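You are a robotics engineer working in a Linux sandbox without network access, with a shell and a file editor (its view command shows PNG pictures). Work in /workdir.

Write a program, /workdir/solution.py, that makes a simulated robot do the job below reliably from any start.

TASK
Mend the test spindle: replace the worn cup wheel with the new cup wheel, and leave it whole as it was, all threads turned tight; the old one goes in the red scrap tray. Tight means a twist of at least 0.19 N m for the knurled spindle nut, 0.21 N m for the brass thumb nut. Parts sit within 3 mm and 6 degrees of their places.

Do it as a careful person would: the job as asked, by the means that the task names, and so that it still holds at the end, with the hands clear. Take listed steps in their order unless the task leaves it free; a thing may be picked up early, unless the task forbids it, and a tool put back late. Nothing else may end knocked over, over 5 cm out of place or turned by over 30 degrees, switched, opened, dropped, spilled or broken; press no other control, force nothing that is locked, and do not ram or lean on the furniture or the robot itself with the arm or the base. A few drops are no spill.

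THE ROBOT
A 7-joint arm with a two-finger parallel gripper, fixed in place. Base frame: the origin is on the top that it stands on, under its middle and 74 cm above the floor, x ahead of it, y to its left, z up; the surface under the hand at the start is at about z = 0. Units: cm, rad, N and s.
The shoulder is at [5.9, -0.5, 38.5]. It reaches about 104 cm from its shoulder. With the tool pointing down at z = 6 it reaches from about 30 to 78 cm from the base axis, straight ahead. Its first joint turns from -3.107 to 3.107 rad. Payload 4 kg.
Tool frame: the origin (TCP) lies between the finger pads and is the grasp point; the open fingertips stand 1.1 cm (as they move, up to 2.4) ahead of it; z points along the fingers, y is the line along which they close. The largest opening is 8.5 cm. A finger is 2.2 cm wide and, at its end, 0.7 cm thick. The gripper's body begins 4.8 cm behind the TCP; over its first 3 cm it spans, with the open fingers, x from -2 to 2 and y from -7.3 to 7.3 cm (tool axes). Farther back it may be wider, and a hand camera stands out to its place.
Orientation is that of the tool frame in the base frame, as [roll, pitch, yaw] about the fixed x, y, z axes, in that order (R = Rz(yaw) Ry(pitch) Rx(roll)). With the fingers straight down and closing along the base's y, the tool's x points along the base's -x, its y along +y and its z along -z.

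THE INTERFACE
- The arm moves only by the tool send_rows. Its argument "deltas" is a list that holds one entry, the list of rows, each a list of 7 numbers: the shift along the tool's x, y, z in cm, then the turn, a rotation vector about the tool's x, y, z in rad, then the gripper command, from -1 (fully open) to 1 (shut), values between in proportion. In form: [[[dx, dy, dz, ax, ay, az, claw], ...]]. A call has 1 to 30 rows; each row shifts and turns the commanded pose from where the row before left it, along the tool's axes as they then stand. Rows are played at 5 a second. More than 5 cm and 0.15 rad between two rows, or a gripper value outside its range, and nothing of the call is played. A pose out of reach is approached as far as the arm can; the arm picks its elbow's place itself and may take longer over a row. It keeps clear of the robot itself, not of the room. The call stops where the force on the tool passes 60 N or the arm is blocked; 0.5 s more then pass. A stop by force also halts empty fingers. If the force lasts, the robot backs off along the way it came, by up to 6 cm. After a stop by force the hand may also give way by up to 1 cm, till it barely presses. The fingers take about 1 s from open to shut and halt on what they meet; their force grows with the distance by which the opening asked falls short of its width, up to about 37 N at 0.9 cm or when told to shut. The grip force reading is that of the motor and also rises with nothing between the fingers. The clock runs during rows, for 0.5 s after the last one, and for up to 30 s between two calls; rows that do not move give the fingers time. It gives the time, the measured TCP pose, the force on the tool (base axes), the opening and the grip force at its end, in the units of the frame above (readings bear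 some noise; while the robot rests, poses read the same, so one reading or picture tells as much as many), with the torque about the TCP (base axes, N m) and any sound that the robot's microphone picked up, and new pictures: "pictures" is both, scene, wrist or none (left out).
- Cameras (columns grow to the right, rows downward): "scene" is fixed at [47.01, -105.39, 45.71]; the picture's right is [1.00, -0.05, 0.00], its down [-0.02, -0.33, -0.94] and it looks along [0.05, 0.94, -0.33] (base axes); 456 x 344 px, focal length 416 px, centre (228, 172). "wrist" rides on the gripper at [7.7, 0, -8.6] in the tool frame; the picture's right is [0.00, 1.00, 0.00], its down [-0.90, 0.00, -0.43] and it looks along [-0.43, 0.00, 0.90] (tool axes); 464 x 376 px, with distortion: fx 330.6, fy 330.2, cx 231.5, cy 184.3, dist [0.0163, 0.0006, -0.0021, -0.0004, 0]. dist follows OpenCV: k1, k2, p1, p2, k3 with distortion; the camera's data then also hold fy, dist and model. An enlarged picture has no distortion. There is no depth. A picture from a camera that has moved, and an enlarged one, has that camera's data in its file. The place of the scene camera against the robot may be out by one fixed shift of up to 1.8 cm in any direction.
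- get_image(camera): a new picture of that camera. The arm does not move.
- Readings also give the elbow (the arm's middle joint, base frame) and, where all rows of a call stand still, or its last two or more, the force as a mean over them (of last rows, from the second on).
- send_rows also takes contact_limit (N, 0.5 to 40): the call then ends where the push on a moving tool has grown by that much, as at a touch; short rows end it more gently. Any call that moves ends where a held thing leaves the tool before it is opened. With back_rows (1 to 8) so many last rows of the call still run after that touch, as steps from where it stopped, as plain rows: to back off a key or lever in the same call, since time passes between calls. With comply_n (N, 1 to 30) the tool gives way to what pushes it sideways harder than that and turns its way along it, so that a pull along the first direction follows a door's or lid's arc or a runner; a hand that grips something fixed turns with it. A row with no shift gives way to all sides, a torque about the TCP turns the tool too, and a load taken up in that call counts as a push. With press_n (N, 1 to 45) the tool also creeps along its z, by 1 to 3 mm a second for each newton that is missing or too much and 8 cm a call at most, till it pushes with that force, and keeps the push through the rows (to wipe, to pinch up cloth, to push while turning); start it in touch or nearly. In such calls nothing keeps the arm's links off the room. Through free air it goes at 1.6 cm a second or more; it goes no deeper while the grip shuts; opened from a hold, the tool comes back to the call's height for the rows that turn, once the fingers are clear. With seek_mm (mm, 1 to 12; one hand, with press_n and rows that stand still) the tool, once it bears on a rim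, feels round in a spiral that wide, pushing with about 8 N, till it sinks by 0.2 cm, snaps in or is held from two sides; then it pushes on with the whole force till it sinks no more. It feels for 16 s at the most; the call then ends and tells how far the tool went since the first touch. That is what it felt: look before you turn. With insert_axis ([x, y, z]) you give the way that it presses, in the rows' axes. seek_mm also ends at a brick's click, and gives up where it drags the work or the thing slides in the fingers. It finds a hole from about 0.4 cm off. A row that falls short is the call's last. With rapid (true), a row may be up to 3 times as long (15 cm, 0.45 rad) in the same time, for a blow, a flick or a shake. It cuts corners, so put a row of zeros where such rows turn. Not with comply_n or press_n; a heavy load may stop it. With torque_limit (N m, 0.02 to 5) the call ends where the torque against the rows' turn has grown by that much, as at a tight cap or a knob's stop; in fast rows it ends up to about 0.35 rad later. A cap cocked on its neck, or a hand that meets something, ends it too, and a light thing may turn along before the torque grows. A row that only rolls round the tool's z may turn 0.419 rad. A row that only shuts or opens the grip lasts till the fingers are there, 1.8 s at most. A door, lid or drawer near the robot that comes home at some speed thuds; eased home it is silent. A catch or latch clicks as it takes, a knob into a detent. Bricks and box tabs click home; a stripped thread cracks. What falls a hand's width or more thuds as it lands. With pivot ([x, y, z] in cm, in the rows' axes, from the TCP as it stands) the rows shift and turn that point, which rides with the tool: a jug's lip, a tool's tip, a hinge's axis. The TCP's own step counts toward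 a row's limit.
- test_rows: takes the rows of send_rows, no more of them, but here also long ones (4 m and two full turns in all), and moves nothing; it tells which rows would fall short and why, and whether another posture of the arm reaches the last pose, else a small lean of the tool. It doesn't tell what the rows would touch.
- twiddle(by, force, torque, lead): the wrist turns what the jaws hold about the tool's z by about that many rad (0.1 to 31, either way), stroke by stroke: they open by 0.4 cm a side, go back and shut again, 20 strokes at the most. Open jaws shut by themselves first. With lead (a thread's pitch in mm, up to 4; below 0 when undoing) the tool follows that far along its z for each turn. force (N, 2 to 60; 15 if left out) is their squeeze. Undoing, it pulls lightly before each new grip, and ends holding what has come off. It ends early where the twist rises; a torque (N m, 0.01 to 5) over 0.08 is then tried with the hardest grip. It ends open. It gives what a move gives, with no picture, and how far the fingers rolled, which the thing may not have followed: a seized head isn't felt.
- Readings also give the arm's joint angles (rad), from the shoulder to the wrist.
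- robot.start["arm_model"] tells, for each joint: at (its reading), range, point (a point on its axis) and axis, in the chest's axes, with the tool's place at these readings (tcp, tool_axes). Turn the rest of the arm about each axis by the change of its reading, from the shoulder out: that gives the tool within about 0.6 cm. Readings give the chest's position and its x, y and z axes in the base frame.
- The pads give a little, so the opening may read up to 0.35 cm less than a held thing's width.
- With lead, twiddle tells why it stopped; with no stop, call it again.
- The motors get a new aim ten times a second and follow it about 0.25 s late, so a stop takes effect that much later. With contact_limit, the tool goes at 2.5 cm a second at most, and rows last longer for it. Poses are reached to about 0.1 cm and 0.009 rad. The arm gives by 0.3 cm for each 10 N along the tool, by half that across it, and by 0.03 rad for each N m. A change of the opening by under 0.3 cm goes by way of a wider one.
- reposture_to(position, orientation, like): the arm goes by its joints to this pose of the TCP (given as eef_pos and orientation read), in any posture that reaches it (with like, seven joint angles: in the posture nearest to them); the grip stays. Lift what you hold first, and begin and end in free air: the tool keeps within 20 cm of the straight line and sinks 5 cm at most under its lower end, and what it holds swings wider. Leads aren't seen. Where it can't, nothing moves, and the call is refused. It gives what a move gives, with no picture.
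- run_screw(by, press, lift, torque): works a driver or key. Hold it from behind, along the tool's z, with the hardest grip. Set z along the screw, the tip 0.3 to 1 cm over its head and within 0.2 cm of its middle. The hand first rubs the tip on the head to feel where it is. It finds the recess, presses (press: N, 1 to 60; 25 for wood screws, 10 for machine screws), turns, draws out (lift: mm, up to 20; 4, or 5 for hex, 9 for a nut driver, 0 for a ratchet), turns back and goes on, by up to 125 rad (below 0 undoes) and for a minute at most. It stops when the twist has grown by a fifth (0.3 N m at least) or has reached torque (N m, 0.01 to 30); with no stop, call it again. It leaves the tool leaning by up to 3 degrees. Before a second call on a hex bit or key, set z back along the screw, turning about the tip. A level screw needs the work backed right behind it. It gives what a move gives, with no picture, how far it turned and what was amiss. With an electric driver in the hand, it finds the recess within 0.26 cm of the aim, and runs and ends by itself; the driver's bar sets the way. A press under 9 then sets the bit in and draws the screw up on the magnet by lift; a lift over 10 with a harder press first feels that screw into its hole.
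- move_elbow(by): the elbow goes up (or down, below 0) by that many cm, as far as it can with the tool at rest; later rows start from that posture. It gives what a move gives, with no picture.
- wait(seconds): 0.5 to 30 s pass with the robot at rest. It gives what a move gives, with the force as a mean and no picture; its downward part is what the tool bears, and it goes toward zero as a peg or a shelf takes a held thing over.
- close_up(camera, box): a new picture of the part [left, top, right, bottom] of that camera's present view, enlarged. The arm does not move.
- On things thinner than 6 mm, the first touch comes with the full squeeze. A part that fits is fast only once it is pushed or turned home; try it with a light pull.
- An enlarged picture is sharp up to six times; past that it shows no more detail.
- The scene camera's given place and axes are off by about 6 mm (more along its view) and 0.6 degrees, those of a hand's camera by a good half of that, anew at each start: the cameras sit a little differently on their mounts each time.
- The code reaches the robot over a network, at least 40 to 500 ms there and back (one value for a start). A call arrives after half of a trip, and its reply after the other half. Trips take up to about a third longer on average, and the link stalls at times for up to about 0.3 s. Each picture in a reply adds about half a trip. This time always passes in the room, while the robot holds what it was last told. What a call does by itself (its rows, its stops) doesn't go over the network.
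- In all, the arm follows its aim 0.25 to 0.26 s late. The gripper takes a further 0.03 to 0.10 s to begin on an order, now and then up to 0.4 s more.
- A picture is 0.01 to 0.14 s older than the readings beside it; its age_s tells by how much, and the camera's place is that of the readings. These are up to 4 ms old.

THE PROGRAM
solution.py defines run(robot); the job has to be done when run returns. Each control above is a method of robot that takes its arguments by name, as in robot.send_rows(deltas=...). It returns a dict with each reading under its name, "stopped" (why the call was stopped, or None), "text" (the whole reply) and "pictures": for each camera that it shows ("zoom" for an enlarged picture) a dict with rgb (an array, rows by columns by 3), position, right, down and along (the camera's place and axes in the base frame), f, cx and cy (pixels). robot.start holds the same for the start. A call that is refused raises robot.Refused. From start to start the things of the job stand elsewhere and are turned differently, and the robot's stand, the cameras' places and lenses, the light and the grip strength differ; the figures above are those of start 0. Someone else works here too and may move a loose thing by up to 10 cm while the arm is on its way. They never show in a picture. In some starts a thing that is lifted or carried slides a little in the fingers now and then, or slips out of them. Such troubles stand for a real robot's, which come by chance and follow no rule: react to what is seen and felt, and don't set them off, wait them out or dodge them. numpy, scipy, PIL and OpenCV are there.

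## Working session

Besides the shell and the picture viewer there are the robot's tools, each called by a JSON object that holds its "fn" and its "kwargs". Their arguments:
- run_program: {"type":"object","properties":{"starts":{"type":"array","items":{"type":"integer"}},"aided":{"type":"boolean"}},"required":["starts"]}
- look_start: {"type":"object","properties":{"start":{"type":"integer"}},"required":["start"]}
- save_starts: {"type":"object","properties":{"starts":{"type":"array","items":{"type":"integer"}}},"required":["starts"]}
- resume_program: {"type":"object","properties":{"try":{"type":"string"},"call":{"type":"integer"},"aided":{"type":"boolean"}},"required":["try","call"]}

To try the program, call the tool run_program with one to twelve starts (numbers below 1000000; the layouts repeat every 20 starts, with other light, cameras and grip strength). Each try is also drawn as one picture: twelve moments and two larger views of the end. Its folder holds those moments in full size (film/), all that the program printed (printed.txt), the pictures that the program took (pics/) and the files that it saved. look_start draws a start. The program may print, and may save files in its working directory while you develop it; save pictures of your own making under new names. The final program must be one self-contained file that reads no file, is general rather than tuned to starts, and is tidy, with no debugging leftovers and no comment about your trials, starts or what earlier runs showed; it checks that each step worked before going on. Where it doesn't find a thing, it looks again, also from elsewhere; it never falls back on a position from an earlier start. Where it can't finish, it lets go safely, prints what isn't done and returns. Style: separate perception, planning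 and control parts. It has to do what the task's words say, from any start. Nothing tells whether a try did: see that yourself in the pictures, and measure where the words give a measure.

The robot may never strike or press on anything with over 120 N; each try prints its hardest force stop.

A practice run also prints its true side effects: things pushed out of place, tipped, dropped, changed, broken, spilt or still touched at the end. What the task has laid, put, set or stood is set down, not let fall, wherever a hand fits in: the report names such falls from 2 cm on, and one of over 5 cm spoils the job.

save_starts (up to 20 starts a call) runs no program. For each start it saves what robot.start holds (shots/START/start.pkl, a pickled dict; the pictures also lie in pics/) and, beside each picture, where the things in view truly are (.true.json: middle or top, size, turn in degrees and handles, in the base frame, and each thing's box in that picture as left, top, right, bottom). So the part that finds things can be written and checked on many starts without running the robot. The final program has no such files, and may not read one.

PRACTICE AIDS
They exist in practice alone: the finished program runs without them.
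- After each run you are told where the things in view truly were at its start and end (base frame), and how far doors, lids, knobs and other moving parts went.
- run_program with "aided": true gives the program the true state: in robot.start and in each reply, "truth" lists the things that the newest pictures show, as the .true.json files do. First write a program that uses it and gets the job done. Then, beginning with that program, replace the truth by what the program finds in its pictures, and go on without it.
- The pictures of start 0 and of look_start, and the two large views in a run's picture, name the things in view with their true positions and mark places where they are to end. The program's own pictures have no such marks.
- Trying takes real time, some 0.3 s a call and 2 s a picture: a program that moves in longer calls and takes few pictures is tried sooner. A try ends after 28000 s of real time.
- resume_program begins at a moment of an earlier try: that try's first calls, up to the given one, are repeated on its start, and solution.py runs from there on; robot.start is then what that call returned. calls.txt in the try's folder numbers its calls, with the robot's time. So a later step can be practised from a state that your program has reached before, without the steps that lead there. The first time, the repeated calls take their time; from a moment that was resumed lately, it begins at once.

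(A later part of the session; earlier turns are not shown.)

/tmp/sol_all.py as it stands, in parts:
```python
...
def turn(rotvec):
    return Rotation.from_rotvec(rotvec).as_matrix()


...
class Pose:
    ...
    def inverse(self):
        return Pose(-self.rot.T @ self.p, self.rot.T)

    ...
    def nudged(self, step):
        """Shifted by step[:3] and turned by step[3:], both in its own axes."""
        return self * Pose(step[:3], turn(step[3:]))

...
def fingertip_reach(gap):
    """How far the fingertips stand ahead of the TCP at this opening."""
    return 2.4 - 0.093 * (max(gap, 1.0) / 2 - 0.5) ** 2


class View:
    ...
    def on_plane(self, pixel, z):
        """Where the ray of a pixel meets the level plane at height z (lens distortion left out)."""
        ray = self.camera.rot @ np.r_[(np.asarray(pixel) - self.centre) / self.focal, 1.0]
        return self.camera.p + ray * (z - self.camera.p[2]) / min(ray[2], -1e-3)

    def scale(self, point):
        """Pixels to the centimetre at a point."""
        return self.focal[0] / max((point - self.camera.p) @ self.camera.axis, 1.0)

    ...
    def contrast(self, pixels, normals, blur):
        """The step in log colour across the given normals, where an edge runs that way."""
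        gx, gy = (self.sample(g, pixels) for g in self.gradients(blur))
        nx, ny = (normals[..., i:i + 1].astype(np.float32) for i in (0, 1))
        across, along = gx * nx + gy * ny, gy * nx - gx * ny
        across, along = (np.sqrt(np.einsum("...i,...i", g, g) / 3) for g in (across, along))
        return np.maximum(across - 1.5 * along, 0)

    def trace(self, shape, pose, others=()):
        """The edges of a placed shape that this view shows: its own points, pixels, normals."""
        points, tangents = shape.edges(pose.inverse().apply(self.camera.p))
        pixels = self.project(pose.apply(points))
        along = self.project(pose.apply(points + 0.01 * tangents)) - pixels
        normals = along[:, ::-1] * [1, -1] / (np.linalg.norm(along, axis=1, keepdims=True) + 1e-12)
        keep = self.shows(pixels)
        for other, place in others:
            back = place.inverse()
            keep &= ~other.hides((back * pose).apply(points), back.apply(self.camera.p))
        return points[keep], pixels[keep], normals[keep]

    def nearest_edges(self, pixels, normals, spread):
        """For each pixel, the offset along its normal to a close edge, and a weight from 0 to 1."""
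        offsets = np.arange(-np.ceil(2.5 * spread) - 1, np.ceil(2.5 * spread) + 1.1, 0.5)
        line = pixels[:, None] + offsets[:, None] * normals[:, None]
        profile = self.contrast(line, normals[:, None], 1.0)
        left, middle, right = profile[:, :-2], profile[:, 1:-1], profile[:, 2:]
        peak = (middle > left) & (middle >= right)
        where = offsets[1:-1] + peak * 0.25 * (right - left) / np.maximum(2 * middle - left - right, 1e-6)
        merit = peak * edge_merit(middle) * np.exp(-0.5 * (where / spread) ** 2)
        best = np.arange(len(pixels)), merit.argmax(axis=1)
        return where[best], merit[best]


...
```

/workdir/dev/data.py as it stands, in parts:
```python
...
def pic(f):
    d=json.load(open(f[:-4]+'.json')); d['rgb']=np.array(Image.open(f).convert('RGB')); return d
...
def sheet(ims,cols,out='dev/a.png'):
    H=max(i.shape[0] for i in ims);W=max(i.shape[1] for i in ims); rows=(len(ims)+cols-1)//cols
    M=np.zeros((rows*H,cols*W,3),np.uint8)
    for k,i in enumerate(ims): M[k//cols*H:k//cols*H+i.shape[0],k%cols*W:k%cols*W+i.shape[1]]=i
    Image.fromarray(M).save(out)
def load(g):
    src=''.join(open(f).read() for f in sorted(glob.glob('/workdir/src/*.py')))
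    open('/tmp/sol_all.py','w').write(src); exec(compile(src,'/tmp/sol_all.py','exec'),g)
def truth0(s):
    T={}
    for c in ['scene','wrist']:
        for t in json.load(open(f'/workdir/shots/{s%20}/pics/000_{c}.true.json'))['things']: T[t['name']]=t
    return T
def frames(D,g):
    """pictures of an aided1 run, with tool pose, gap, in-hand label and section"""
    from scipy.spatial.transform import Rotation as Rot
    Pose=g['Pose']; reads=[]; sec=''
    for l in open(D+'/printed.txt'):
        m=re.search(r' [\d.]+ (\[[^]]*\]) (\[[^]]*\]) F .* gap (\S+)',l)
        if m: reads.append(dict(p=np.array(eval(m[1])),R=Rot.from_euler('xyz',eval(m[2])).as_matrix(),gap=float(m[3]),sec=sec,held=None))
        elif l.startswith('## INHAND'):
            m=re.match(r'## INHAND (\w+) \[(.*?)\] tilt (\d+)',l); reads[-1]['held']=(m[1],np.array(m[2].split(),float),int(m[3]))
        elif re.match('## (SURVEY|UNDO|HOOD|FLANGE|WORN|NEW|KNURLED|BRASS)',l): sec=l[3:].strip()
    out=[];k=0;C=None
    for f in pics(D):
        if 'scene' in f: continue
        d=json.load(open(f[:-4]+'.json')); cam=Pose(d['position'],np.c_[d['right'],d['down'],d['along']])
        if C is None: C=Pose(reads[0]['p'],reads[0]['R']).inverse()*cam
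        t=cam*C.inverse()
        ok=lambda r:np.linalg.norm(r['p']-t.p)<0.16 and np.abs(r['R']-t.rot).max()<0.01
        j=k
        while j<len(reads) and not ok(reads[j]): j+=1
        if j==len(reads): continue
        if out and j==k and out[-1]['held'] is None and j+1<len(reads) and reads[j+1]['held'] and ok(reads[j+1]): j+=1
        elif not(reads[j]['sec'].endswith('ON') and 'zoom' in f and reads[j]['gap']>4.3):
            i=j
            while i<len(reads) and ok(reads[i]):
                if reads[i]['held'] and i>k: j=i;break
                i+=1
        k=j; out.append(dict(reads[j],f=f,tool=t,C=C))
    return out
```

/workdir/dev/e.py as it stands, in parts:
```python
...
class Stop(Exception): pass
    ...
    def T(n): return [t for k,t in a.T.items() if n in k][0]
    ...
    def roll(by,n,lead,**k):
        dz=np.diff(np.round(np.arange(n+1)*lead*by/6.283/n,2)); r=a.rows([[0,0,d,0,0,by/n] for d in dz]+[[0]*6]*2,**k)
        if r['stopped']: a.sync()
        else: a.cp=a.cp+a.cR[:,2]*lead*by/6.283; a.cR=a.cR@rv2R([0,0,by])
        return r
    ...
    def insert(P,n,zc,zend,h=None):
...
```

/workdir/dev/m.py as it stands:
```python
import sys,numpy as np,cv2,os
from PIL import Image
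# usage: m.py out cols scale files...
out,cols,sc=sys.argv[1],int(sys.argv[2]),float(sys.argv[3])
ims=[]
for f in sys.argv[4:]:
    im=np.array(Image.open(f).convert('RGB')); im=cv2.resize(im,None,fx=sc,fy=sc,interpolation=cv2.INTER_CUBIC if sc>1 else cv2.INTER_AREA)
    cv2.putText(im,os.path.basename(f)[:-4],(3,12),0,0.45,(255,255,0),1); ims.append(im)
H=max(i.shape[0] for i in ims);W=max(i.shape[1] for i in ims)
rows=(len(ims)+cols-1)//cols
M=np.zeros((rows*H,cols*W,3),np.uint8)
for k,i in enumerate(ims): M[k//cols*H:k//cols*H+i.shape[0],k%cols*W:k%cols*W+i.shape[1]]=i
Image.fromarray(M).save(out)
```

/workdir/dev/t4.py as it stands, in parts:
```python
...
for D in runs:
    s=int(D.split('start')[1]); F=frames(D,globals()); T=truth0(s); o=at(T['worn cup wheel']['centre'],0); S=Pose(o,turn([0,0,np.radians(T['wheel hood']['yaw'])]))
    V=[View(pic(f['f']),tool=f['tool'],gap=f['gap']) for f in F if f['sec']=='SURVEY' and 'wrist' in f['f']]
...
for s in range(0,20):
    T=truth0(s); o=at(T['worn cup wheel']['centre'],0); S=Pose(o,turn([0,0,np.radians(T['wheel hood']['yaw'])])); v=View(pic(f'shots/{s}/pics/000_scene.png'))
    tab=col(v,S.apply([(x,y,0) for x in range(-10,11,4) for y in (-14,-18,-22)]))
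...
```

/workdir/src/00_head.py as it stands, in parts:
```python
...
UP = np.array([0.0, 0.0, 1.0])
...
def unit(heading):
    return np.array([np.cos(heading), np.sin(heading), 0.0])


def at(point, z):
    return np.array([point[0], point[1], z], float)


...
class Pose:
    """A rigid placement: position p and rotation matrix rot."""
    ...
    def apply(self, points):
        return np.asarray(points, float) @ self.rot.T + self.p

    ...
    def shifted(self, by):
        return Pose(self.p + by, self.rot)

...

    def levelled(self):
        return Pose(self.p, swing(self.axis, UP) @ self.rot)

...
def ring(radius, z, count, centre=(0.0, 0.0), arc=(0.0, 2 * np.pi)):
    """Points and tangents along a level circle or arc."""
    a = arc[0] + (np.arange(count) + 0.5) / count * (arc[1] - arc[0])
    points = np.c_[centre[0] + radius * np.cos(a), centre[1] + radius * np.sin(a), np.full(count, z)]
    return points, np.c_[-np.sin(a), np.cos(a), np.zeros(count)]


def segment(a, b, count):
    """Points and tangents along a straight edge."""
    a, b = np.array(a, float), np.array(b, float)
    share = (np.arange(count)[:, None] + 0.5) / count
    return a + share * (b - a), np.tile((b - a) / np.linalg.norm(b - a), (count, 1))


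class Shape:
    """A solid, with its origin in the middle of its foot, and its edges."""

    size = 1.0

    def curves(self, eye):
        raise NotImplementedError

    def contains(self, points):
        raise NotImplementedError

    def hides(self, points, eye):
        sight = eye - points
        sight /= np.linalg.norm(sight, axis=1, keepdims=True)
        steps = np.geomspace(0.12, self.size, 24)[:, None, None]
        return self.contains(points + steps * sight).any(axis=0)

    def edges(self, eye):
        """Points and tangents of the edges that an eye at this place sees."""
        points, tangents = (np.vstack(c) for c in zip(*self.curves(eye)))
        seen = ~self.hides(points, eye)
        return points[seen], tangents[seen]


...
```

```bash
cd /workdir && python - <<'E'
import re
s=open('src/00_head.py').read()
a=s.index('class Shape:')
s=s[:a]+'''def lattice(xs, ys, zs):
    return np.stack(np.meshgrid(xs, ys, zs), axis=-1).reshape(-1, 3).astype(float)


class Shape:
    """A solid with its origin in the middle of its foot; skin holds points on its surface."""

    radius, height, skin = 0.0, 0.0, None

    def curves(self, eye):
        raise NotImplementedError

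    def contains(self, points):
        raise NotImplementedError

    @property
    def middle(self):
        return UP * self.height / 2

    def hides(self, points, eye):
        sight = eye - points
        sight /= np.linalg.norm(sight, axis=1, keepdims=True)
        span = np.hypot(2 * self.radius, self.height)
        start = np.maximum(((self.middle - points) * sight).sum(axis=1) - span / 2, 0)
        steps = start + np.geomspace(0.12, span, 24)[:, None]
        return self.contains(points + steps[..., None] * sight).any(axis=0)

    def edges(self, eye):
        """Points and tangents of the edges that an eye at this place sees."""
        points, tangents = (np.vstack(c) for c in zip(*self.curves(eye)))
        seen = ~self.hides(points, eye)
        return points[seen], tangents[seen]

    def lowest(self, pose):
        return float(pose.apply(self.skin)[:, 2].min())

    def resting(self, point, rot):
        """The pose with these axes whose middle is over the point and whose lowest edge is level with it."""
        pose = Pose(point - rot @ self.middle, rot)
        return pose.shifted(UP * (point[2] - self.lowest(pose)))


class Turned(Shape):
    """A solid of revolution, given by its section as (radius, height) corners."""

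    GRAIN = 0.01

    def __init__(self, section, marks=()):
        self.section = np.array(section, float)
        self.radius, self.height = self.section.max(axis=0)
        self.rings = [ring(r, z, int(16 + 40 * r / self.radius)) for r, z in [*section, *marks] if r > 0]
        outline = np.vstack([np.linspace(a, b, int(np.linalg.norm(b - a) / 0.8) + 1, endpoint=False)
                             for a, b in zip(self.section, np.roll(self.section, -1, axis=0))])
        self.skin = np.vstack([ring(r, z, int(9 * r) + 4)[0] for r, z in outline])
        corners = np.round(self.section / self.GRAIN).astype(np.int32) + [0, 4]
        filled = cv2.fillPoly(np.zeros(corners.max(axis=0)[::-1] + 5, np.uint8), [corners], 1)
        self.filled = cv2.erode(filled, np.ones((5, 5), np.uint8)).astype(bool)

    def curves(self, eye):
        found = list(self.rings)
        away, bearing = np.hypot(eye[0], eye[1]), np.arctan2(eye[1], eye[0])
        for (r, z0), (r1, z1) in zip(self.section, self.section[1:]):
            if r == r1 and z1 > z0 and 0 < r < away:
                count = min(int(8 * (z1 - z0) / self.radius * away / np.linalg.norm(eye)) + 1, 10)
                for side in (-1, 1):
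                    foot = r * unit(bearing + side * np.arccos(r / away))
                    found.append(segment(at(foot, z0), at(foot, z1), count))
        return found

    def contains(self, points):
        row = np.clip(points[..., 2] / self.GRAIN + 4.5, 0, self.filled.shape[0] - 1)
        column = np.minimum(np.hypot(points[..., 0], points[..., 1]) / self.GRAIN + 0.5, self.filled.shape[1] - 1)
        return self.filled[row.astype(int), column.astype(int)]

'''
s=s.replace('''    def levelled(self):''','''    def turned(self, rot, pivot):
        """Turned about a point; both are given in the outer frame."""
        return Pose(pivot + rot @ (self.p - pivot), rot @ self.rot)

    def levelled(self):''')
open('src/00_head.py','w').write(s)
E
cat > src/10_shapes.py <<'E'

class Hood(Shape):
    """The guard: a cut disc with two holed tabs along x, a skirt and a knob."""

    DISC, FLAT, TOP, PLATE = 6.1, -3.05, 7.7, 0.3
    TAB_END, TAB_SIDE, HOLE, HOLE_AT = 9.5, 1.3, 0.5, 8.2
    radius, height = 9.6, 10.3

    def __init__(self):
        r, top, side, end = self.DISC, self.TOP, self.TAB_SIDE, self.TAB_END
        self.knob = Turned([(0, top), (1.2, top), (1.2, 10.05), (0.95, 10.3), (0, 10.3)])
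        root, cut = np.arcsin(side / r), np.arcsin(self.FLAT / r)
        corner = r * np.cos(cut)
        self.outline = [ring(r, top, 44, arc=(root, np.pi - root)), ring(r, top, 5, arc=(cut, -root)),
                        ring(r, top, 5, arc=(np.pi + root, np.pi - cut)), ring(r, 0.0, 24, arc=(cut, np.pi - cut))]
        for way in (-1, 1):
            self.outline.append(segment((way * corner, self.FLAT, 0), (way * corner, self.FLAT, top), 8))
            for z in (top, top - self.PLATE):
                self.outline += [segment((0, self.FLAT, z), (way * corner, self.FLAT, z), 12),
                                 ring(self.HOLE, z, 16, centre=(way * self.HOLE_AT, 0)),
                                 segment((way * end, -side, z), (way * end, side, z), 8),
                                 segment((way * r, -side, z), (way * end, -side, z), 10),
                                 segment((way * r, side, z), (way * end, side, z), 10)]
        plate = lattice(np.linspace(-end, end, 21), np.linspace(self.FLAT, r, 12), [top])
        skirt = [ring(r, z, 28, arc=(cut, np.pi - cut))[0] for z in np.linspace(0, top, 8)]
        self.skin = np.vstack([plate[self.covers(*plate.T[:2], 0.1)], *skirt, self.knob.skin])

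    def curves(self, eye):
        return self.outline + self.knob.curves(eye)

    def covers(self, x, y, margin=0.0):
        disc = (np.hypot(x, y) < self.DISC + margin) & (y > self.FLAT - margin)
        return disc | (abs(x) < self.TAB_END + margin) & (abs(y) < self.TAB_SIDE + margin)

    def contains(self, points):
        x, y, z = np.moveaxis(points, -1, 0)
        plate = self.covers(x, y, -0.03) & (z > self.TOP - self.PLATE)
        body = (np.hypot(x, y) < self.DISC - 0.03) & (y > self.FLAT + 0.02) & (z > 0)
        return (plate | body) & (z < self.TOP) | self.knob.contains(points)


class Tray(Shape):
    """A square tray with thin walls."""

    INNER, FLOOR = 8.2, 0.4
    radius, height = 8.5, 3.0

    def __init__(self):
        self.outline = [segment(at(half * unit(a) - 7 * unit(a + np.pi / 2), z),
                                at(half * unit(a) + 7 * unit(a + np.pi / 2), z), 20)
                        for a in np.arange(4) * np.pi / 2
                        for half, z in ((self.radius, self.height), (self.radius, 0), (self.INNER, self.FLOOR))]
        self.skin = np.vstack([points for points, _ in self.outline])

    def curves(self, eye):
        return self.outline

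    def contains(self, points):
        out, z = abs(points[..., :2]).max(axis=-1), points[..., 2]
        return (out < self.radius - 0.02) & (z > 0) & (z < np.where(out > self.INNER + 0.02, self.height, self.FLOOR))


HOOD_SHAPE = Hood()
TRAY_SHAPE = Tray()
BRASS_SHAPE = Turned([(0.44, 0), (0.9, 0), (0.9, 0.5), (1.4, 0.5), (1.4, 1.77), (1.32, 1.85), (0.52, 1.85),
                      (0.44, 1.77)])
KNURLED_SHAPE = Turned([(0.64, 0), (1.15, 0), (1.15, 0.55), (1.8, 0.55), (1.8, 2.07), (1.72, 2.15), (0.72, 2.15),
                        (0.64, 2.07)])
FLANGE_SHAPE = Turned([(0.66, 0), (2.05, 0), (2.1, 0.52), (2.02, 0.6), (1.3, 0.6), (1.3, 2.52), (1.22, 2.6),
                       (0.74, 2.6), (0.66, 2.52)])
WHEEL_SHAPE = Turned([(0.65, 0), (5, 0), (5, 3.9), (4.9, 4), (3.9, 4), (3.8, 3.9), (3.8, 1.2), (0.65, 1.2)],
                     marks=[(3.1, 1.2)])

E
P=runs/012_start3/pics; python dev/m.py dev/a.png 3 1.35 $P/167_wrist.png $P/197_wrist.png $P/218_wrist.png runs/012_start1/pics/18[0-4]_wrist.png $P/062_zoom.png $P/346_zoom.png; ls runs/0*/pics/*scene*.png runs/00*/pics/*zoom*.png | grep -v '00[01]_scene' | head -60 | tr '\n' ' '
```

```text
runs/003_start1/pics/001_zoom.png runs/003_start1/pics/002_zoom.png runs/003_start1/pics/003_zoom.png runs/003_start1/pics/004_zoom.png runs/003_start1/pics/005_zoom.png runs/003_start1/pics/007_zoom.png runs/003_start1/pics/010_scene.png runs/006_start1/pics/005_zoom.png runs/006_start1/pics/008_zoom.png runs/006_start1/pics/010_zoom.png runs/006_start1/pics/012_zoom.png runs/006_start1/pics/015_zoom.png runs/006_start1/pics/017_zoom.png runs/006_start1/pics/019_zoom.png runs/006_start1/pics/021_zoom.png runs/006_start1/pics/024_zoom.png runs/006_start1/pics/026_zoom.png runs/006_start1/pics/028_zoom.png runs/006_start1/pics/031_zoom.png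 runs/006_start1/pics/033_zoom.png runs/006_start1/pics/035_zoom.png runs/006_start1/pics/038_zoom.png runs/006_start1/pics/040_zoom.png runs/006_start1/pics/042_zoom.png runs/006_start1/pics/044_zoom.png runs/006_start1/pics/047_zoom.png runs/006_start1/pics/049_zoom.png runs/006_start1/pics/051_zoom.png runs/006_start1/pics/054_zoom.png runs/006_start1/pics/056_zoom.png runs/006_start1/pics/058_zoom.png runs/006_start1/pics/061_zoom.png runs/006_start1/pics/063_zoom.png runs/006_start1/pics/065_zoom.png runs/006_start1/pics/068_zoom.png runs/007_start1/pics/015_zoom.png runs/007_start1/pics/022_zoom.png runs/007_start1/pics/023_zoom.png runs/007_start1/pics/033_zoom.png runs/007_start1/pics/044_zoom.png runs/007_start1/pics/045_zoom.png runs/007_start1/pics/057_zoom.png runs/007_start1/pics/063_zoom.png runs/007_start1/pics/064_zoom.png runs/007_start1/pics/067_zoom.png runs/007_start1/pics/068_zoom.png runs/007_start1/pics/071_zoom.png runs/007_start1/pics/074_zoom.png runs/007_start1/pics/075_zoom.png runs/007_start1/pics/081_zoom.png runs/007_start1/pics/082_zoom.png runs/007_start1/pics/085_zoom.png runs/007_start1/pics/094_zoom.png runs/008_start1/pics/012_scene.png runs/009_start1/pics/072_scene.png runs/009_start1/pics/074_zoom.png runs/010_start1/pics/128_scene.png runs/011_start0/pics/394_scene.png runs/011_start12/pics/068_scene.png runs/011_start13/pics/403_scene.png 
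```

View /workdir/dev/a.png

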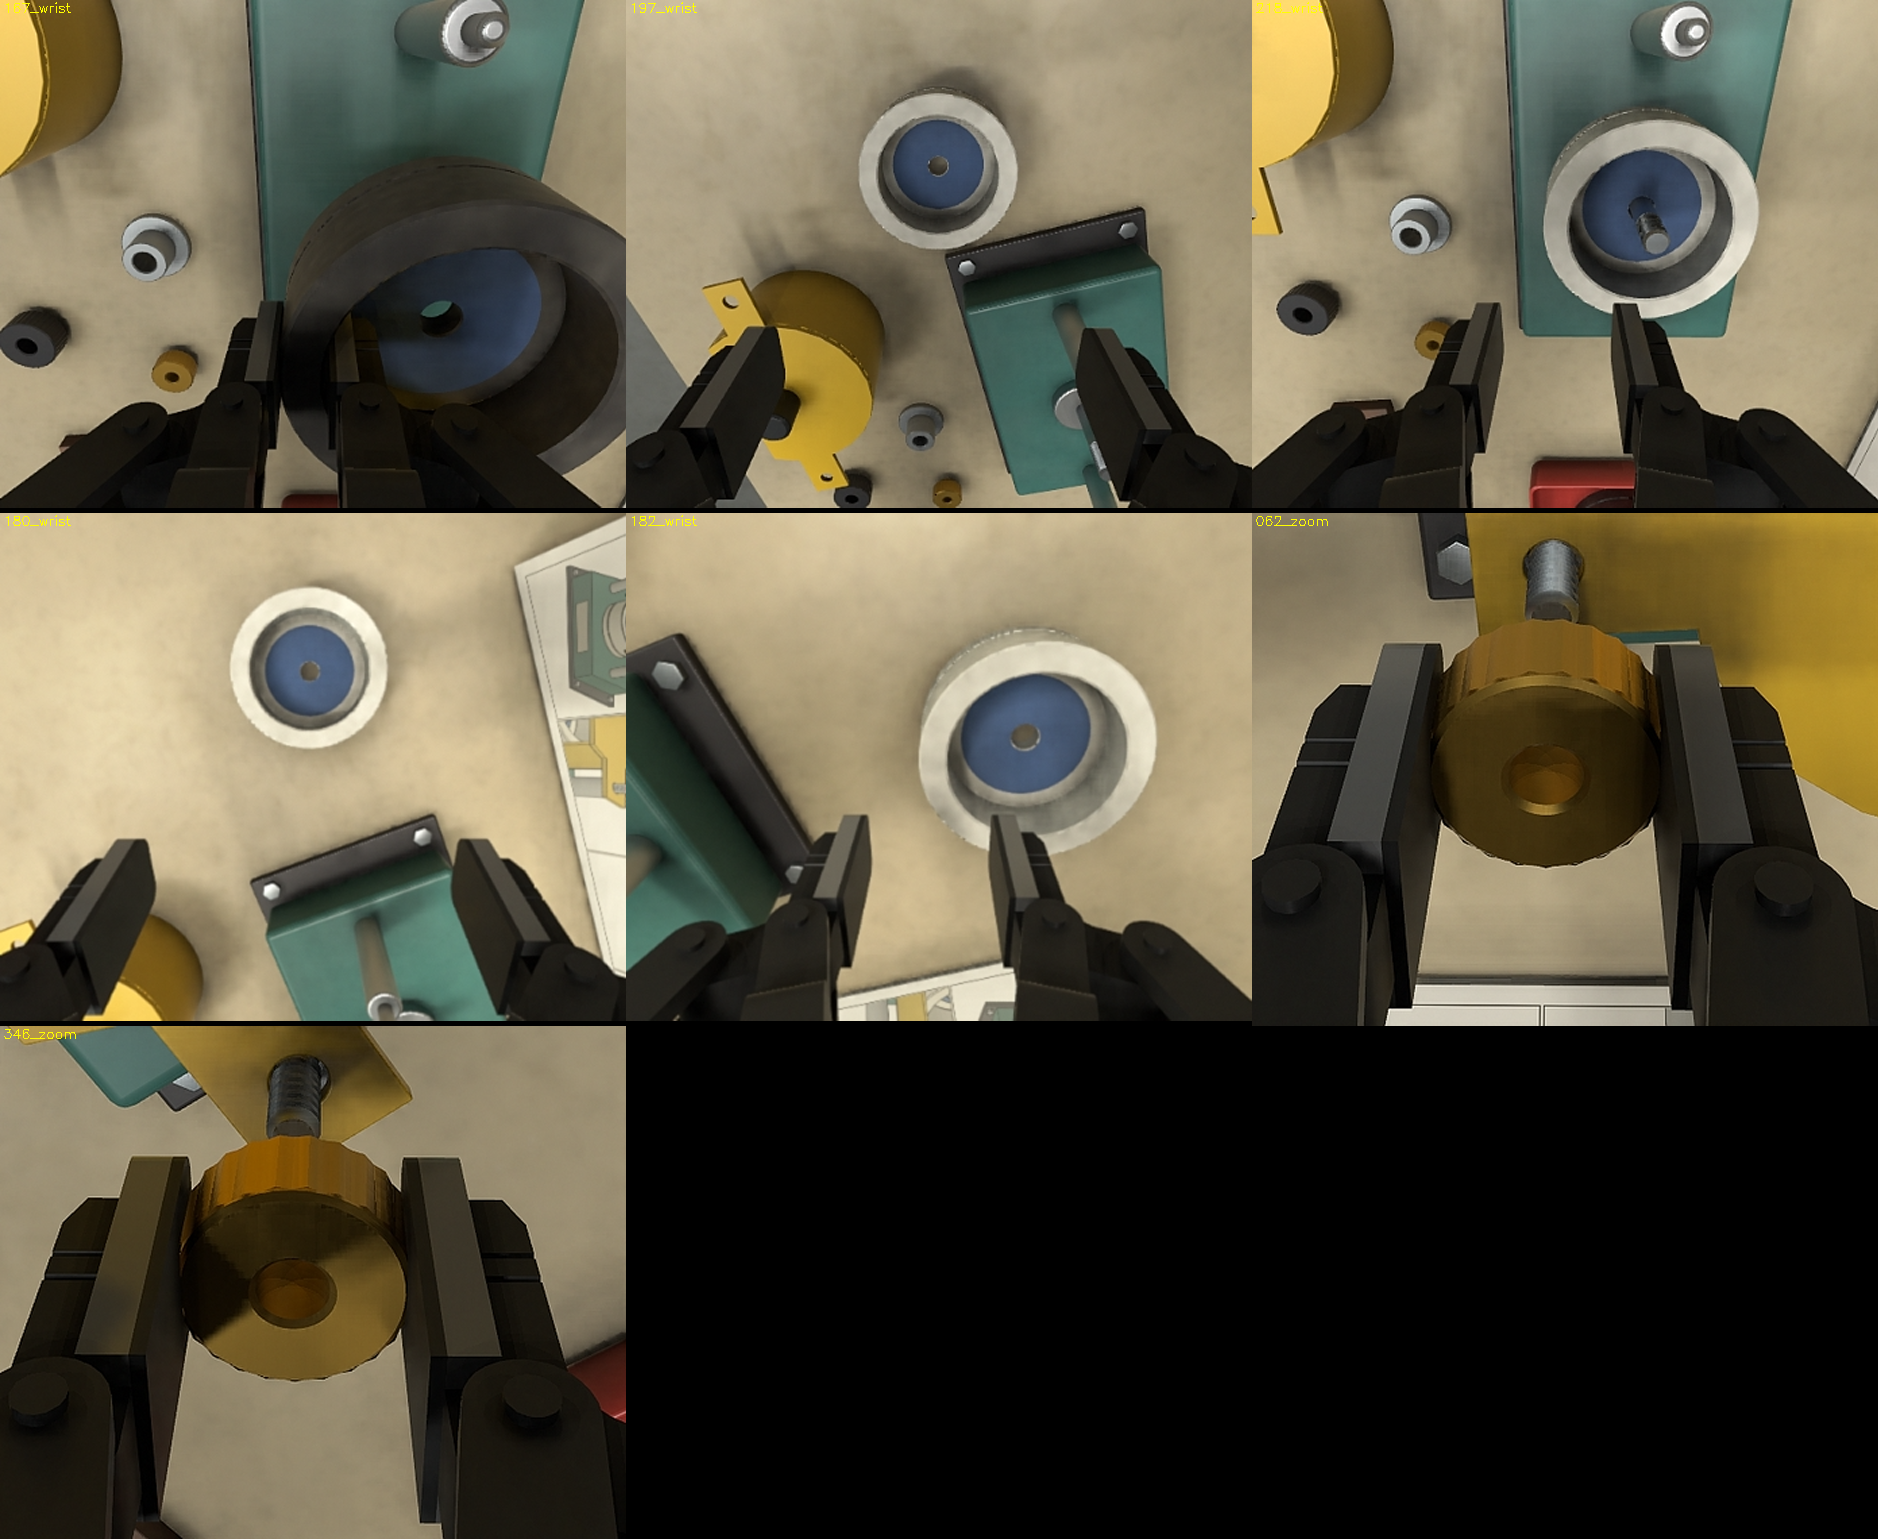

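```bash
cd /workdir && cat > src/20_view.py <<'E'

# =============================================================================
# Perception: fitting the shapes to pictures
# =============================================================================

# Colours, as log ratios against the table: red to green, blue to green, brightness.
TINTS = {
    "table": lambda red, blue, light: (abs(red) < 0.06) & (abs(blue + 0.03) < 0.1) & (light > -0.9),
    "yellow": lambda red, blue, light: (red > 0) & (blue < -0.22),
    "green": lambda red, blue, light: (red < -0.16) & (blue < 0.25),
    "red": lambda red, blue, light: (red > 0.24) & (blue > -0.12),
    "grey": lambda red, blue, light: (red > -0.2) & (blue - red > 0.09) & (blue < 0.35),
    "black": lambda red, blue, light: (abs(red) < 0.2) & (light < -0.45),
    "grey or blue": lambda red, blue, light: blue - red > 0.08,
}

Sighting = namedtuple("Sighting", "score pose")


def tones(rgb):
    red, green, blue = np.moveaxis(np.log(cv2.GaussianBlur(np.float32(rgb), (0, 0), 1.0) + 8), -1, 0)
    return np.dstack([red - green, blue - green, green])


def table_tone(rgb):
    """The commonest of the bright colours in a picture of the bench."""
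    tone = tones(rgb).reshape(-1, 3)
    tone = tone[tone[:, 2] > np.percentile(tone[:, 2], 85) - 0.4]
    mode = np.median(tone, axis=0)
    for width in (0.08, 0.05, 0.04):
        off = np.linalg.norm(tone[:, :2] - mode[:2], axis=1)
        mode = np.median(tone[off < off.min() + width], axis=0)
    return mode


def fingertip_reach(gap):
    """How far the fingertips stand ahead of the TCP at this opening."""
    return 2.4 - 0.093 * (max(gap, 1.0) / 2 - 0.5) ** 2


def edge_merit(contrast):
    return contrast ** 2 / (contrast ** 2 + 0.07 ** 2)


def step_across(gx, gy, nx, ny):
    """The step in log colour across a normal, counted only where the edge runs square to it."""
    across, along = (np.sqrt(np.einsum("...i,...i", g, g) / 3) for g in (gx * nx + gy * ny, gy * nx - gx * ny))
    return np.maximum(across - 1.5 * along, 0)


class View:
    """One picture with its camera, its colours and gradients, and the fingers masked out."""

    BEARINGS = 12

    def __init__(self, picture, table, mount=np.zeros(6), tool=None, gap=None):
        self.rgb = np.asarray(picture["rgb"], np.float32)
        self.focal = np.array([picture["f"], picture.get("fy", picture["f"])])
        self.centre = np.array([picture["cx"], picture["cy"]])
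        self.dist = np.array(picture.get("dist", np.zeros(5)), float)
        axes = np.c_[picture["right"], picture["down"], picture["along"]]
        self.stated = Pose(picture["position"], Rotation.from_matrix(axes).as_matrix())
        self.camera = self.stated.nudged(mount)
        self.tool, self.table = tool, table
        self.clear = np.zeros(self.rgb.shape[:2], np.uint8)
        self.clear[3:-3, 3:-3] = 1
        if tool is not None:
            self._mask_fingers(gap)
        smooth = cv2.GaussianBlur(np.log(self.rgb + 20), (0, 0), 1.0)
        self.gradients = [cv2.Sobel(smooth, cv2.CV_32F, *order, scale=0.44) * self.clear[..., None]
                          for order in ((1, 0), (0, 1))]
        self._maps = {}

    def _mask_fingers(self, gap):
        tip, inner = fingertip_reach(gap), gap / 2
        pad = [(1.15, inner, tip), (1.15, inner + 0.9, tip), (1.2, inner, tip - 3.8), (1.2, inner + 2.0, tip - 3.8),
               (0.9, inner + 1.6, tip - 1.0)]
        link = [(1.5, inner, tip - 3.7), (1.5, inner + 2.0, tip - 3.7), (1.5, inner + 4.2, tip - 6.3),
                (2.0, inner, tip - 7.5), (2.0, inner + 3.5, tip - 7.5)]
        for side in (-1, 1):
            for block in (pad, link):
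                corners = [(face * x, side * y, z) for x, y, z in block for face in (-1, 1)]
                outline = np.clip(self.project(self.tool.apply(corners)), -9999, 9999)
                cv2.fillConvexPoly(self.clear, cv2.convexHull(outline.astype(np.int32)), 0)

    def project(self, points, camera=None):
        camera = camera or self.camera
        local = (np.asarray(points) - camera.p) @ camera.rot
        xy = local[..., :2] / np.maximum(local[..., 2:], 0.5)
        if self.dist.any():
            k1, k2, p1, p2, _ = self.dist
            x, y = xy[..., 0], xy[..., 1]
            r2 = np.minimum(x * x + y * y, 4.0)
            gain = 1 + k1 * r2 + k2 * r2 * r2
            xy = np.stack([x * gain + 2 * p1 * x * y + p2 * (r2 + 2 * x * x),
                           y * gain + 2 * p2 * x * y + p1 * (r2 + 2 * y * y)], axis=-1)
        return xy * self.focal + self.centre

    def on_plane(self, pixel, z):
        """Where the ray of a pixel meets the level plane at height z (lens distortion left out)."""
        ray = self.camera.rot @ np.r_[(np.asarray(pixel) - self.centre) / self.focal, 1.0]
        return self.camera.p + ray * (z - self.camera.p[2]) / min(ray[2], -1e-3)

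    def scale(self, point):
        """Pixels to the centimetre at a point."""
        return self.focal[0] / max((point - self.camera.p) @ self.camera.axis, 5.0)

    def shows(self, pixels):
        return self.sample(self.clear, pixels, cv2.INTER_NEAREST) > 0

    @staticmethod
    def sample(image, pixels, method=cv2.INTER_LINEAR):
        grid = np.asarray(pixels, np.float32).reshape(-1, pixels.shape[-2], 2)
        return cv2.remap(image, grid, None, method).reshape(pixels.shape[:-1] + image.shape[2:])

    def tinted(self, tint):
        """1 where the picture has this colour."""
        if tint not in self._maps:
            self._maps[tint] = TINTS[tint](*np.moveaxis(tones(self.rgb) - self.table, -1, 0)) * self.clear
        return self._maps[tint]

    def patches(self, tint, z):
        """(Area in square cm, middle) of each patch of a colour, taken to lie at height z."""
        count, _, stats, middles = cv2.connectedComponentsWithStats(self.tinted(tint))
        places = [self.on_plane(middle, z) for middle in middles]
        return [(stats[i, cv2.CC_STAT_AREA] / self.scale(places[i]) ** 2, places[i]) for i in range(1, count)]

    def edge_maps(self, slack):
        """For each bearing of a normal, the merit of the best such edge within slack pixels."""
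        if slack not in self._maps:
            disc = cv2.getStructuringElement(cv2.MORPH_ELLIPSE, (2 * slack + 1,) * 2)
            normals = [np.float32(unit(k * np.pi / self.BEARINGS)[:2]) for k in range(self.BEARINGS)]
            self._maps[slack] = [cv2.dilate(np.uint8(255 * edge_merit(step_across(*self.gradients, *normal))), disc)
                                 for normal in normals]
        return self._maps[slack]

    def trace(self, shape, pose, others=()):
        """The edges of a placed shape that this view shows: its own points, pixels, normals."""
        points, tangents = shape.edges(pose.inverse().apply(self.camera.p))
        pixels = self.project(pose.apply(points))
        along = self.project(pose.apply(points + 0.01 * tangents)) - pixels
        normals = along[:, ::-1] * [1, -1] / (np.linalg.norm(along, axis=1, keepdims=True) + 1e-12)
        keep = self.shows(pixels)
        for other in others:
            back = other.pose.inverse()
            keep &= ~other.shape.hides((back * pose).apply(points), back.apply(self.camera.p))
        return points[keep], pixels[keep], normals[keep], keep.mean()

    def slide(self, thing, pose, reach, others=(), slack=0.06):
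        """The best match of a thing's edges and colour, moved level by up to reach cm."""
        _, pixels, normals, share = self.trace(thing.shape, pose, others)
        if share < 0.3:
            return Sighting(0.0, pose)
        middle = pose.apply(thing.shape.skin.mean(axis=0))
        scale = self.scale(middle)
        half = min(int(reach * scale), 150)

        def around(image, pixel):
            return cv2.getRectSubPix(image, (2 * half + 1,) * 2, tuple(map(float, pixel)), patchType=cv2.CV_32F)

        maps = self.edge_maps(max(1, round(slack * scale)))
        bearings = np.round(np.arctan2(normals[:, 1], normals[:, 0]) / np.pi * self.BEARINGS).astype(int)
        edges = sum(around(maps[k % self.BEARINGS], pixel) for k, pixel in zip(bearings, pixels)) / (255 * len(pixels))
        skin = self.project(pose.apply(thing.shape.skin[::len(thing.shape.skin) // 50]))
        skin = skin[self.shows(skin)]
        colour = sum(around(self.tinted(thing.tint), pixel) for pixel in skin) / max(len(skin), 1)
        score = edges * (0.5 + 0.5 * np.minimum(colour / 0.6, 1)) * min(1.0, 0.4 + share)
        row, column = np.unravel_index(score.argmax(), score.shape)
        pixel = self.project(middle)
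        shift = self.on_plane(pixel + [column - half, row - half], middle[2]) - self.on_plane(pixel, middle[2])
        return Sighting(float(score.max()), pose.shifted(shift))

    def nearest_edges(self, pixels, normals, spread):
        """For each pixel, the offset along its normal to a close edge, and a weight from 0 to 1."""
        offsets = np.arange(-np.ceil(2.5 * spread) - 1, np.ceil(2.5 * spread) + 1.1, 0.5)
        line = pixels[:, None] + offsets[:, None] * normals[:, None]
        profile = step_across(*(self.sample(g, line) for g in self.gradients), *normals.T[..., None, None])
        left, middle, right = profile[:, :-2], profile[:, 1:-1], profile[:, 2:]
        peak = (middle > left) & (middle >= right)
        where = offsets[1:-1] + peak * 0.25 * (right - left) / np.maximum(2 * middle - left - right, 1e-6)
        merit = peak * edge_merit(middle) * np.exp(-0.5 * (where / spread) ** 2)
        best = np.arange(len(pixels)), merit.argmax(axis=1)
        return where[best], merit[best]


def align(sights, leeway, coarse=0.15):
    """Least squares pull of the shapes' edges onto those of the pictures.

    Each sight is (view, shape, placing, others); placing maps the unknowns to
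    the poses of the shape and of the camera. The unknowns start at zero and
    are expected within their leeway; coarse is the first search width in cm.
    """
    leeway = np.array(leeway, float)
    free = np.flatnonzero(leeway)
    x = np.zeros(len(leeway))

    def pixels_of(view, points, placing, unknowns):
        pose, camera = placing(unknowns)
        return view.project(pose.apply(points), camera)

    for spreads in ([coarse, coarse, 0.7 * coarse, 0.1], [0.07, 0.05, 0.05], [0.03, 0.02, 0.02]):
        tracks = []
        for view, shape, placing, others in sights:
            pose, view.camera = placing(x)
            points, pixels, normals, _ = view.trace(shape, pose, others)
            if len(points):
                slope = np.stack([((pixels_of(view, points, placing, x + probe) - pixels) * normals).sum(axis=1)
                                  for probe in 1e-4 * np.eye(len(x))[free]], axis=1) / 1e-4
                tracks.append((view, points, placing, normals, slope, view.scale(pose.apply(points.mean(axis=0)))))
        for spread in spreads:
            matrix = np.diag(leeway[free] ** -2.0)
            pull = -matrix @ x[free]
            for view, points, placing, normals, slope, scale in tracks:
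                offsets, weights = view.nearest_edges(pixels_of(view, points, placing, x), normals,
                                                      max(spread * scale, 1.0))
                weights = weights / max(0.06 * scale, 1.5) ** 2
                matrix += slope.T @ (slope * weights[:, None])
                pull += slope.T @ (offsets * weights)
            x[free] += np.linalg.solve(matrix, pull)
    return x


def refine(views, thing, pose, leeway, others=(), axes=np.eye(3), coarse=0.15):
    """Fit a pose closely; leeway bounds its shifts along and its turns about the given axes."""
    pivot = pose.apply(thing.shape.skin.mean(axis=0))

    def moved(x):
        return pose.turned(turn(axes @ x[3:]), pivot).shifted(axes @ x[:3])

    sights = [(view, thing.shape, lambda x, camera=view.camera: (moved(x), camera), others) for view in views]
    found = moved(align(sights, leeway, coarse))
    return Sighting(float(np.mean([view.slide(thing, found, 0, others).score for view in views])), found)


def best(sightings):
    return max(sightings, key=lambda sighting: sighting.score, default=Sighting(0.0, None))
E
cat > dev/t5.py <<'E'
import sys,pickle,time; sys.path.insert(0,'dev')
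from data import *; load(globals())
ims=[]
for s in range(20):
    T=truth0(s); o=at(T['worn cup wheel']['centre'],0); p=pic(f'shots/{s}/pics/000_scene.png'); t=table_tone(p['rgb']); v=View(p,t)
    top=lambda k,z,P:[(round(a),(q-P)[:2].round(0).astype(int).tolist()) for a,q in sorted([c for c in v.patches(k,z) if np.hypot(*c[1][:2])<100],key=lambda c:-c[0])[:2]]
    print(s,t,table_tone(pic(f'shots/{s}/pics/000_wrist.png')['rgb']),top('yellow',11.5,o),top('green',3.5,o),top('red',1.5,np.array(T['scrap']['top'])))
    im=v.rgb.copy(); im[v.tinted('table')>0]=(0,0,255); im[v.tinted('yellow')>0]=(255,255,0); ims.append(cv2.resize(im.astype(np.uint8),None,fx=.7,fy=.7))
sheet(ims,5)
E
python dev/t5.py
```

```text
0 [ 0.085 -0.227  5.026] [-0.004 -0.066  5.121] [(85, [0, 3]), (21, [-48, 56])] [(128, [0, -1]), (93, [-27, -33])] [(206, [1, 2]), (1, [-84, 118])]
1 [-0.013 -0.18   5.217] [ 0.092 -0.231  5.254] [(104, [-3, -3]), (7, [19, -10])] [(854, [-109, -25]), (426, [-137, 13])] [(177, [-6, -3]), (0, [49, -30])]
2 [ 0.05  -0.181  5.13 ] [ 0.059 -0.179  5.066] [(95, [-1, -2]), (8, [-1, -21])] [(2950, [-100, 10]), (129, [3, 1])] [(174, [-2, -2])]
3 [ 0.066 -0.234  5.125] [ 0.078 -0.202  5.051] [(84, [-2, -1]), (8, [-16, -19])] [(771, [-102, -19]), (460, [-140, 27])] [(140, [-5, -1])]
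4 [ 0.11  -0.282  5.015] [-0.078 -0.158  5.253] [(82, [-2, 0]), (10, [-18, -12])] [(118, [-4, 3]), (75, [-7, 42])] [(210, [-1, 0])]
5 [ 0.125 -0.261  5.021] [ 0.167 -0.257  5.131] [(104, [-1, -2]), (9, [-17, -24])] [(1565, [-113, -16]), (176, [-124, 30])] [(160, [-4, -1]), (0, [8, 3])]
6 [ 0.029 -0.159  4.975] [ 0.052 -0.146  5.068] [(92, [-2, -3]), (9, [-24, -23])] [(531, [-102, -29]), (130, [0, 0])] [(169, [-5, -4])]
7 [ 0.129 -0.269  5.082] [ 0.117 -0.23   5.028] [(98, [0, -1]), (9, [-18, -16])] [(995, [-100, -9]), (124, [2, 2])] [(181, [-2, -3])]
8 [ 0.096 -0.255  5.149] [ 0.085 -0.243  5.188] [(87, [0, -2]), (9, [33, -7])] [(227, [-33, -43]), (126, [0, -6])] [(194, [0, -1]), (3, [-118, 113])]
9 [ 0.031 -0.194  4.965] [ 0.022 -0.21   5.064] [(92, [2, -2]), (9, [-7, -21])] [(594, [-91, -25]), (573, [-110, 13])] [(169, [2, -3]), (0, [47, -36])]
10 [ 0.042 -0.179  5.196] [ 0.062 -0.186  5.216] [(86, [1, 0]), (8, [-16, -19])] [(603, [-93, -22]), (574, [-124, 13])] [(154, [0, -1]), (0, [10, 8])]
11 [ 0.124 -0.255  5.055] [ 0.127 -0.246  5.123] [(90, [-1, -1]), (9, [-13, -19])] [(845, [-105, -2]), (186, [-100, -37])] [(182, [-4, -1]), (0, [-23, -9])]
12 [ 0.057 -0.181  5.124] [ 0.046 -0.161  5.156] [(81, [2, 0]), (44, [-67, 6])] [(196, [-74, -59]), (112, [5, -2])] [(203, [1, 0]), (12, [-152, 16])]
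13 [ 0.129 -0.202  5.182] [ 0.06  -0.166  5.342] [(90, [1, -2]), (9, [-15, -14])] [(605, [-93, -25]), (316, [-99, 14])] [(169, [1, -2])]
14 [ 0.023 -0.169  4.737] [ 0.045 -0.14   5.011] [(78, [-1, 1]), (6, [-18, -10])] [(125, [-2, -3]), (62, [-43, 79])] [(144, [0, 3]), (0, [-52, -7])]
15 [ 0.066 -0.22   5.124] [ 0.067 -0.191  5.092] [(89, [-1, 0]), (8, [-16, -11])] [(785, [-98, -4]), (128, [2, 3])] [(170, [-2, 1]), (0, [34, -32])]
16 [ 0.09  -0.206  5.09 ] [ 0.087 -0.212  5.143] [(84, [1, -1]), (11, [-136, -11])] [(775, [-93, -16]), (107, [5, 1])] [(93, [-1, 1]), (0, [33, -31])]
17 [ 0.148 -0.257  5.263] [ 0.128 -0.239  5.065] [(90, [1, 3]), (19, [-56, 55])] [(125, [0, -1]), (75, [-37, -28])] [(187, [2, 2]), (2, [-86, 103])]
18 [ 0.081 -0.218  5.01 ] [ 0.003 -0.15   5.279] [(90, [2, 2]), (10, [24, -5])] [(126, [1, -1]), (53, [-28, -32])] [(204, [2, 1]), (0, [-83, 128])]
19 [ 0.117 -0.243  5.252] [ 0.073 -0.214  5.347] [(81, [-1, 1]), (7, [5, -11])] [(760, [-98, -14]), (241, [-139, 31])] [(121, [-4, 2]), (0, [50, -35])]
```

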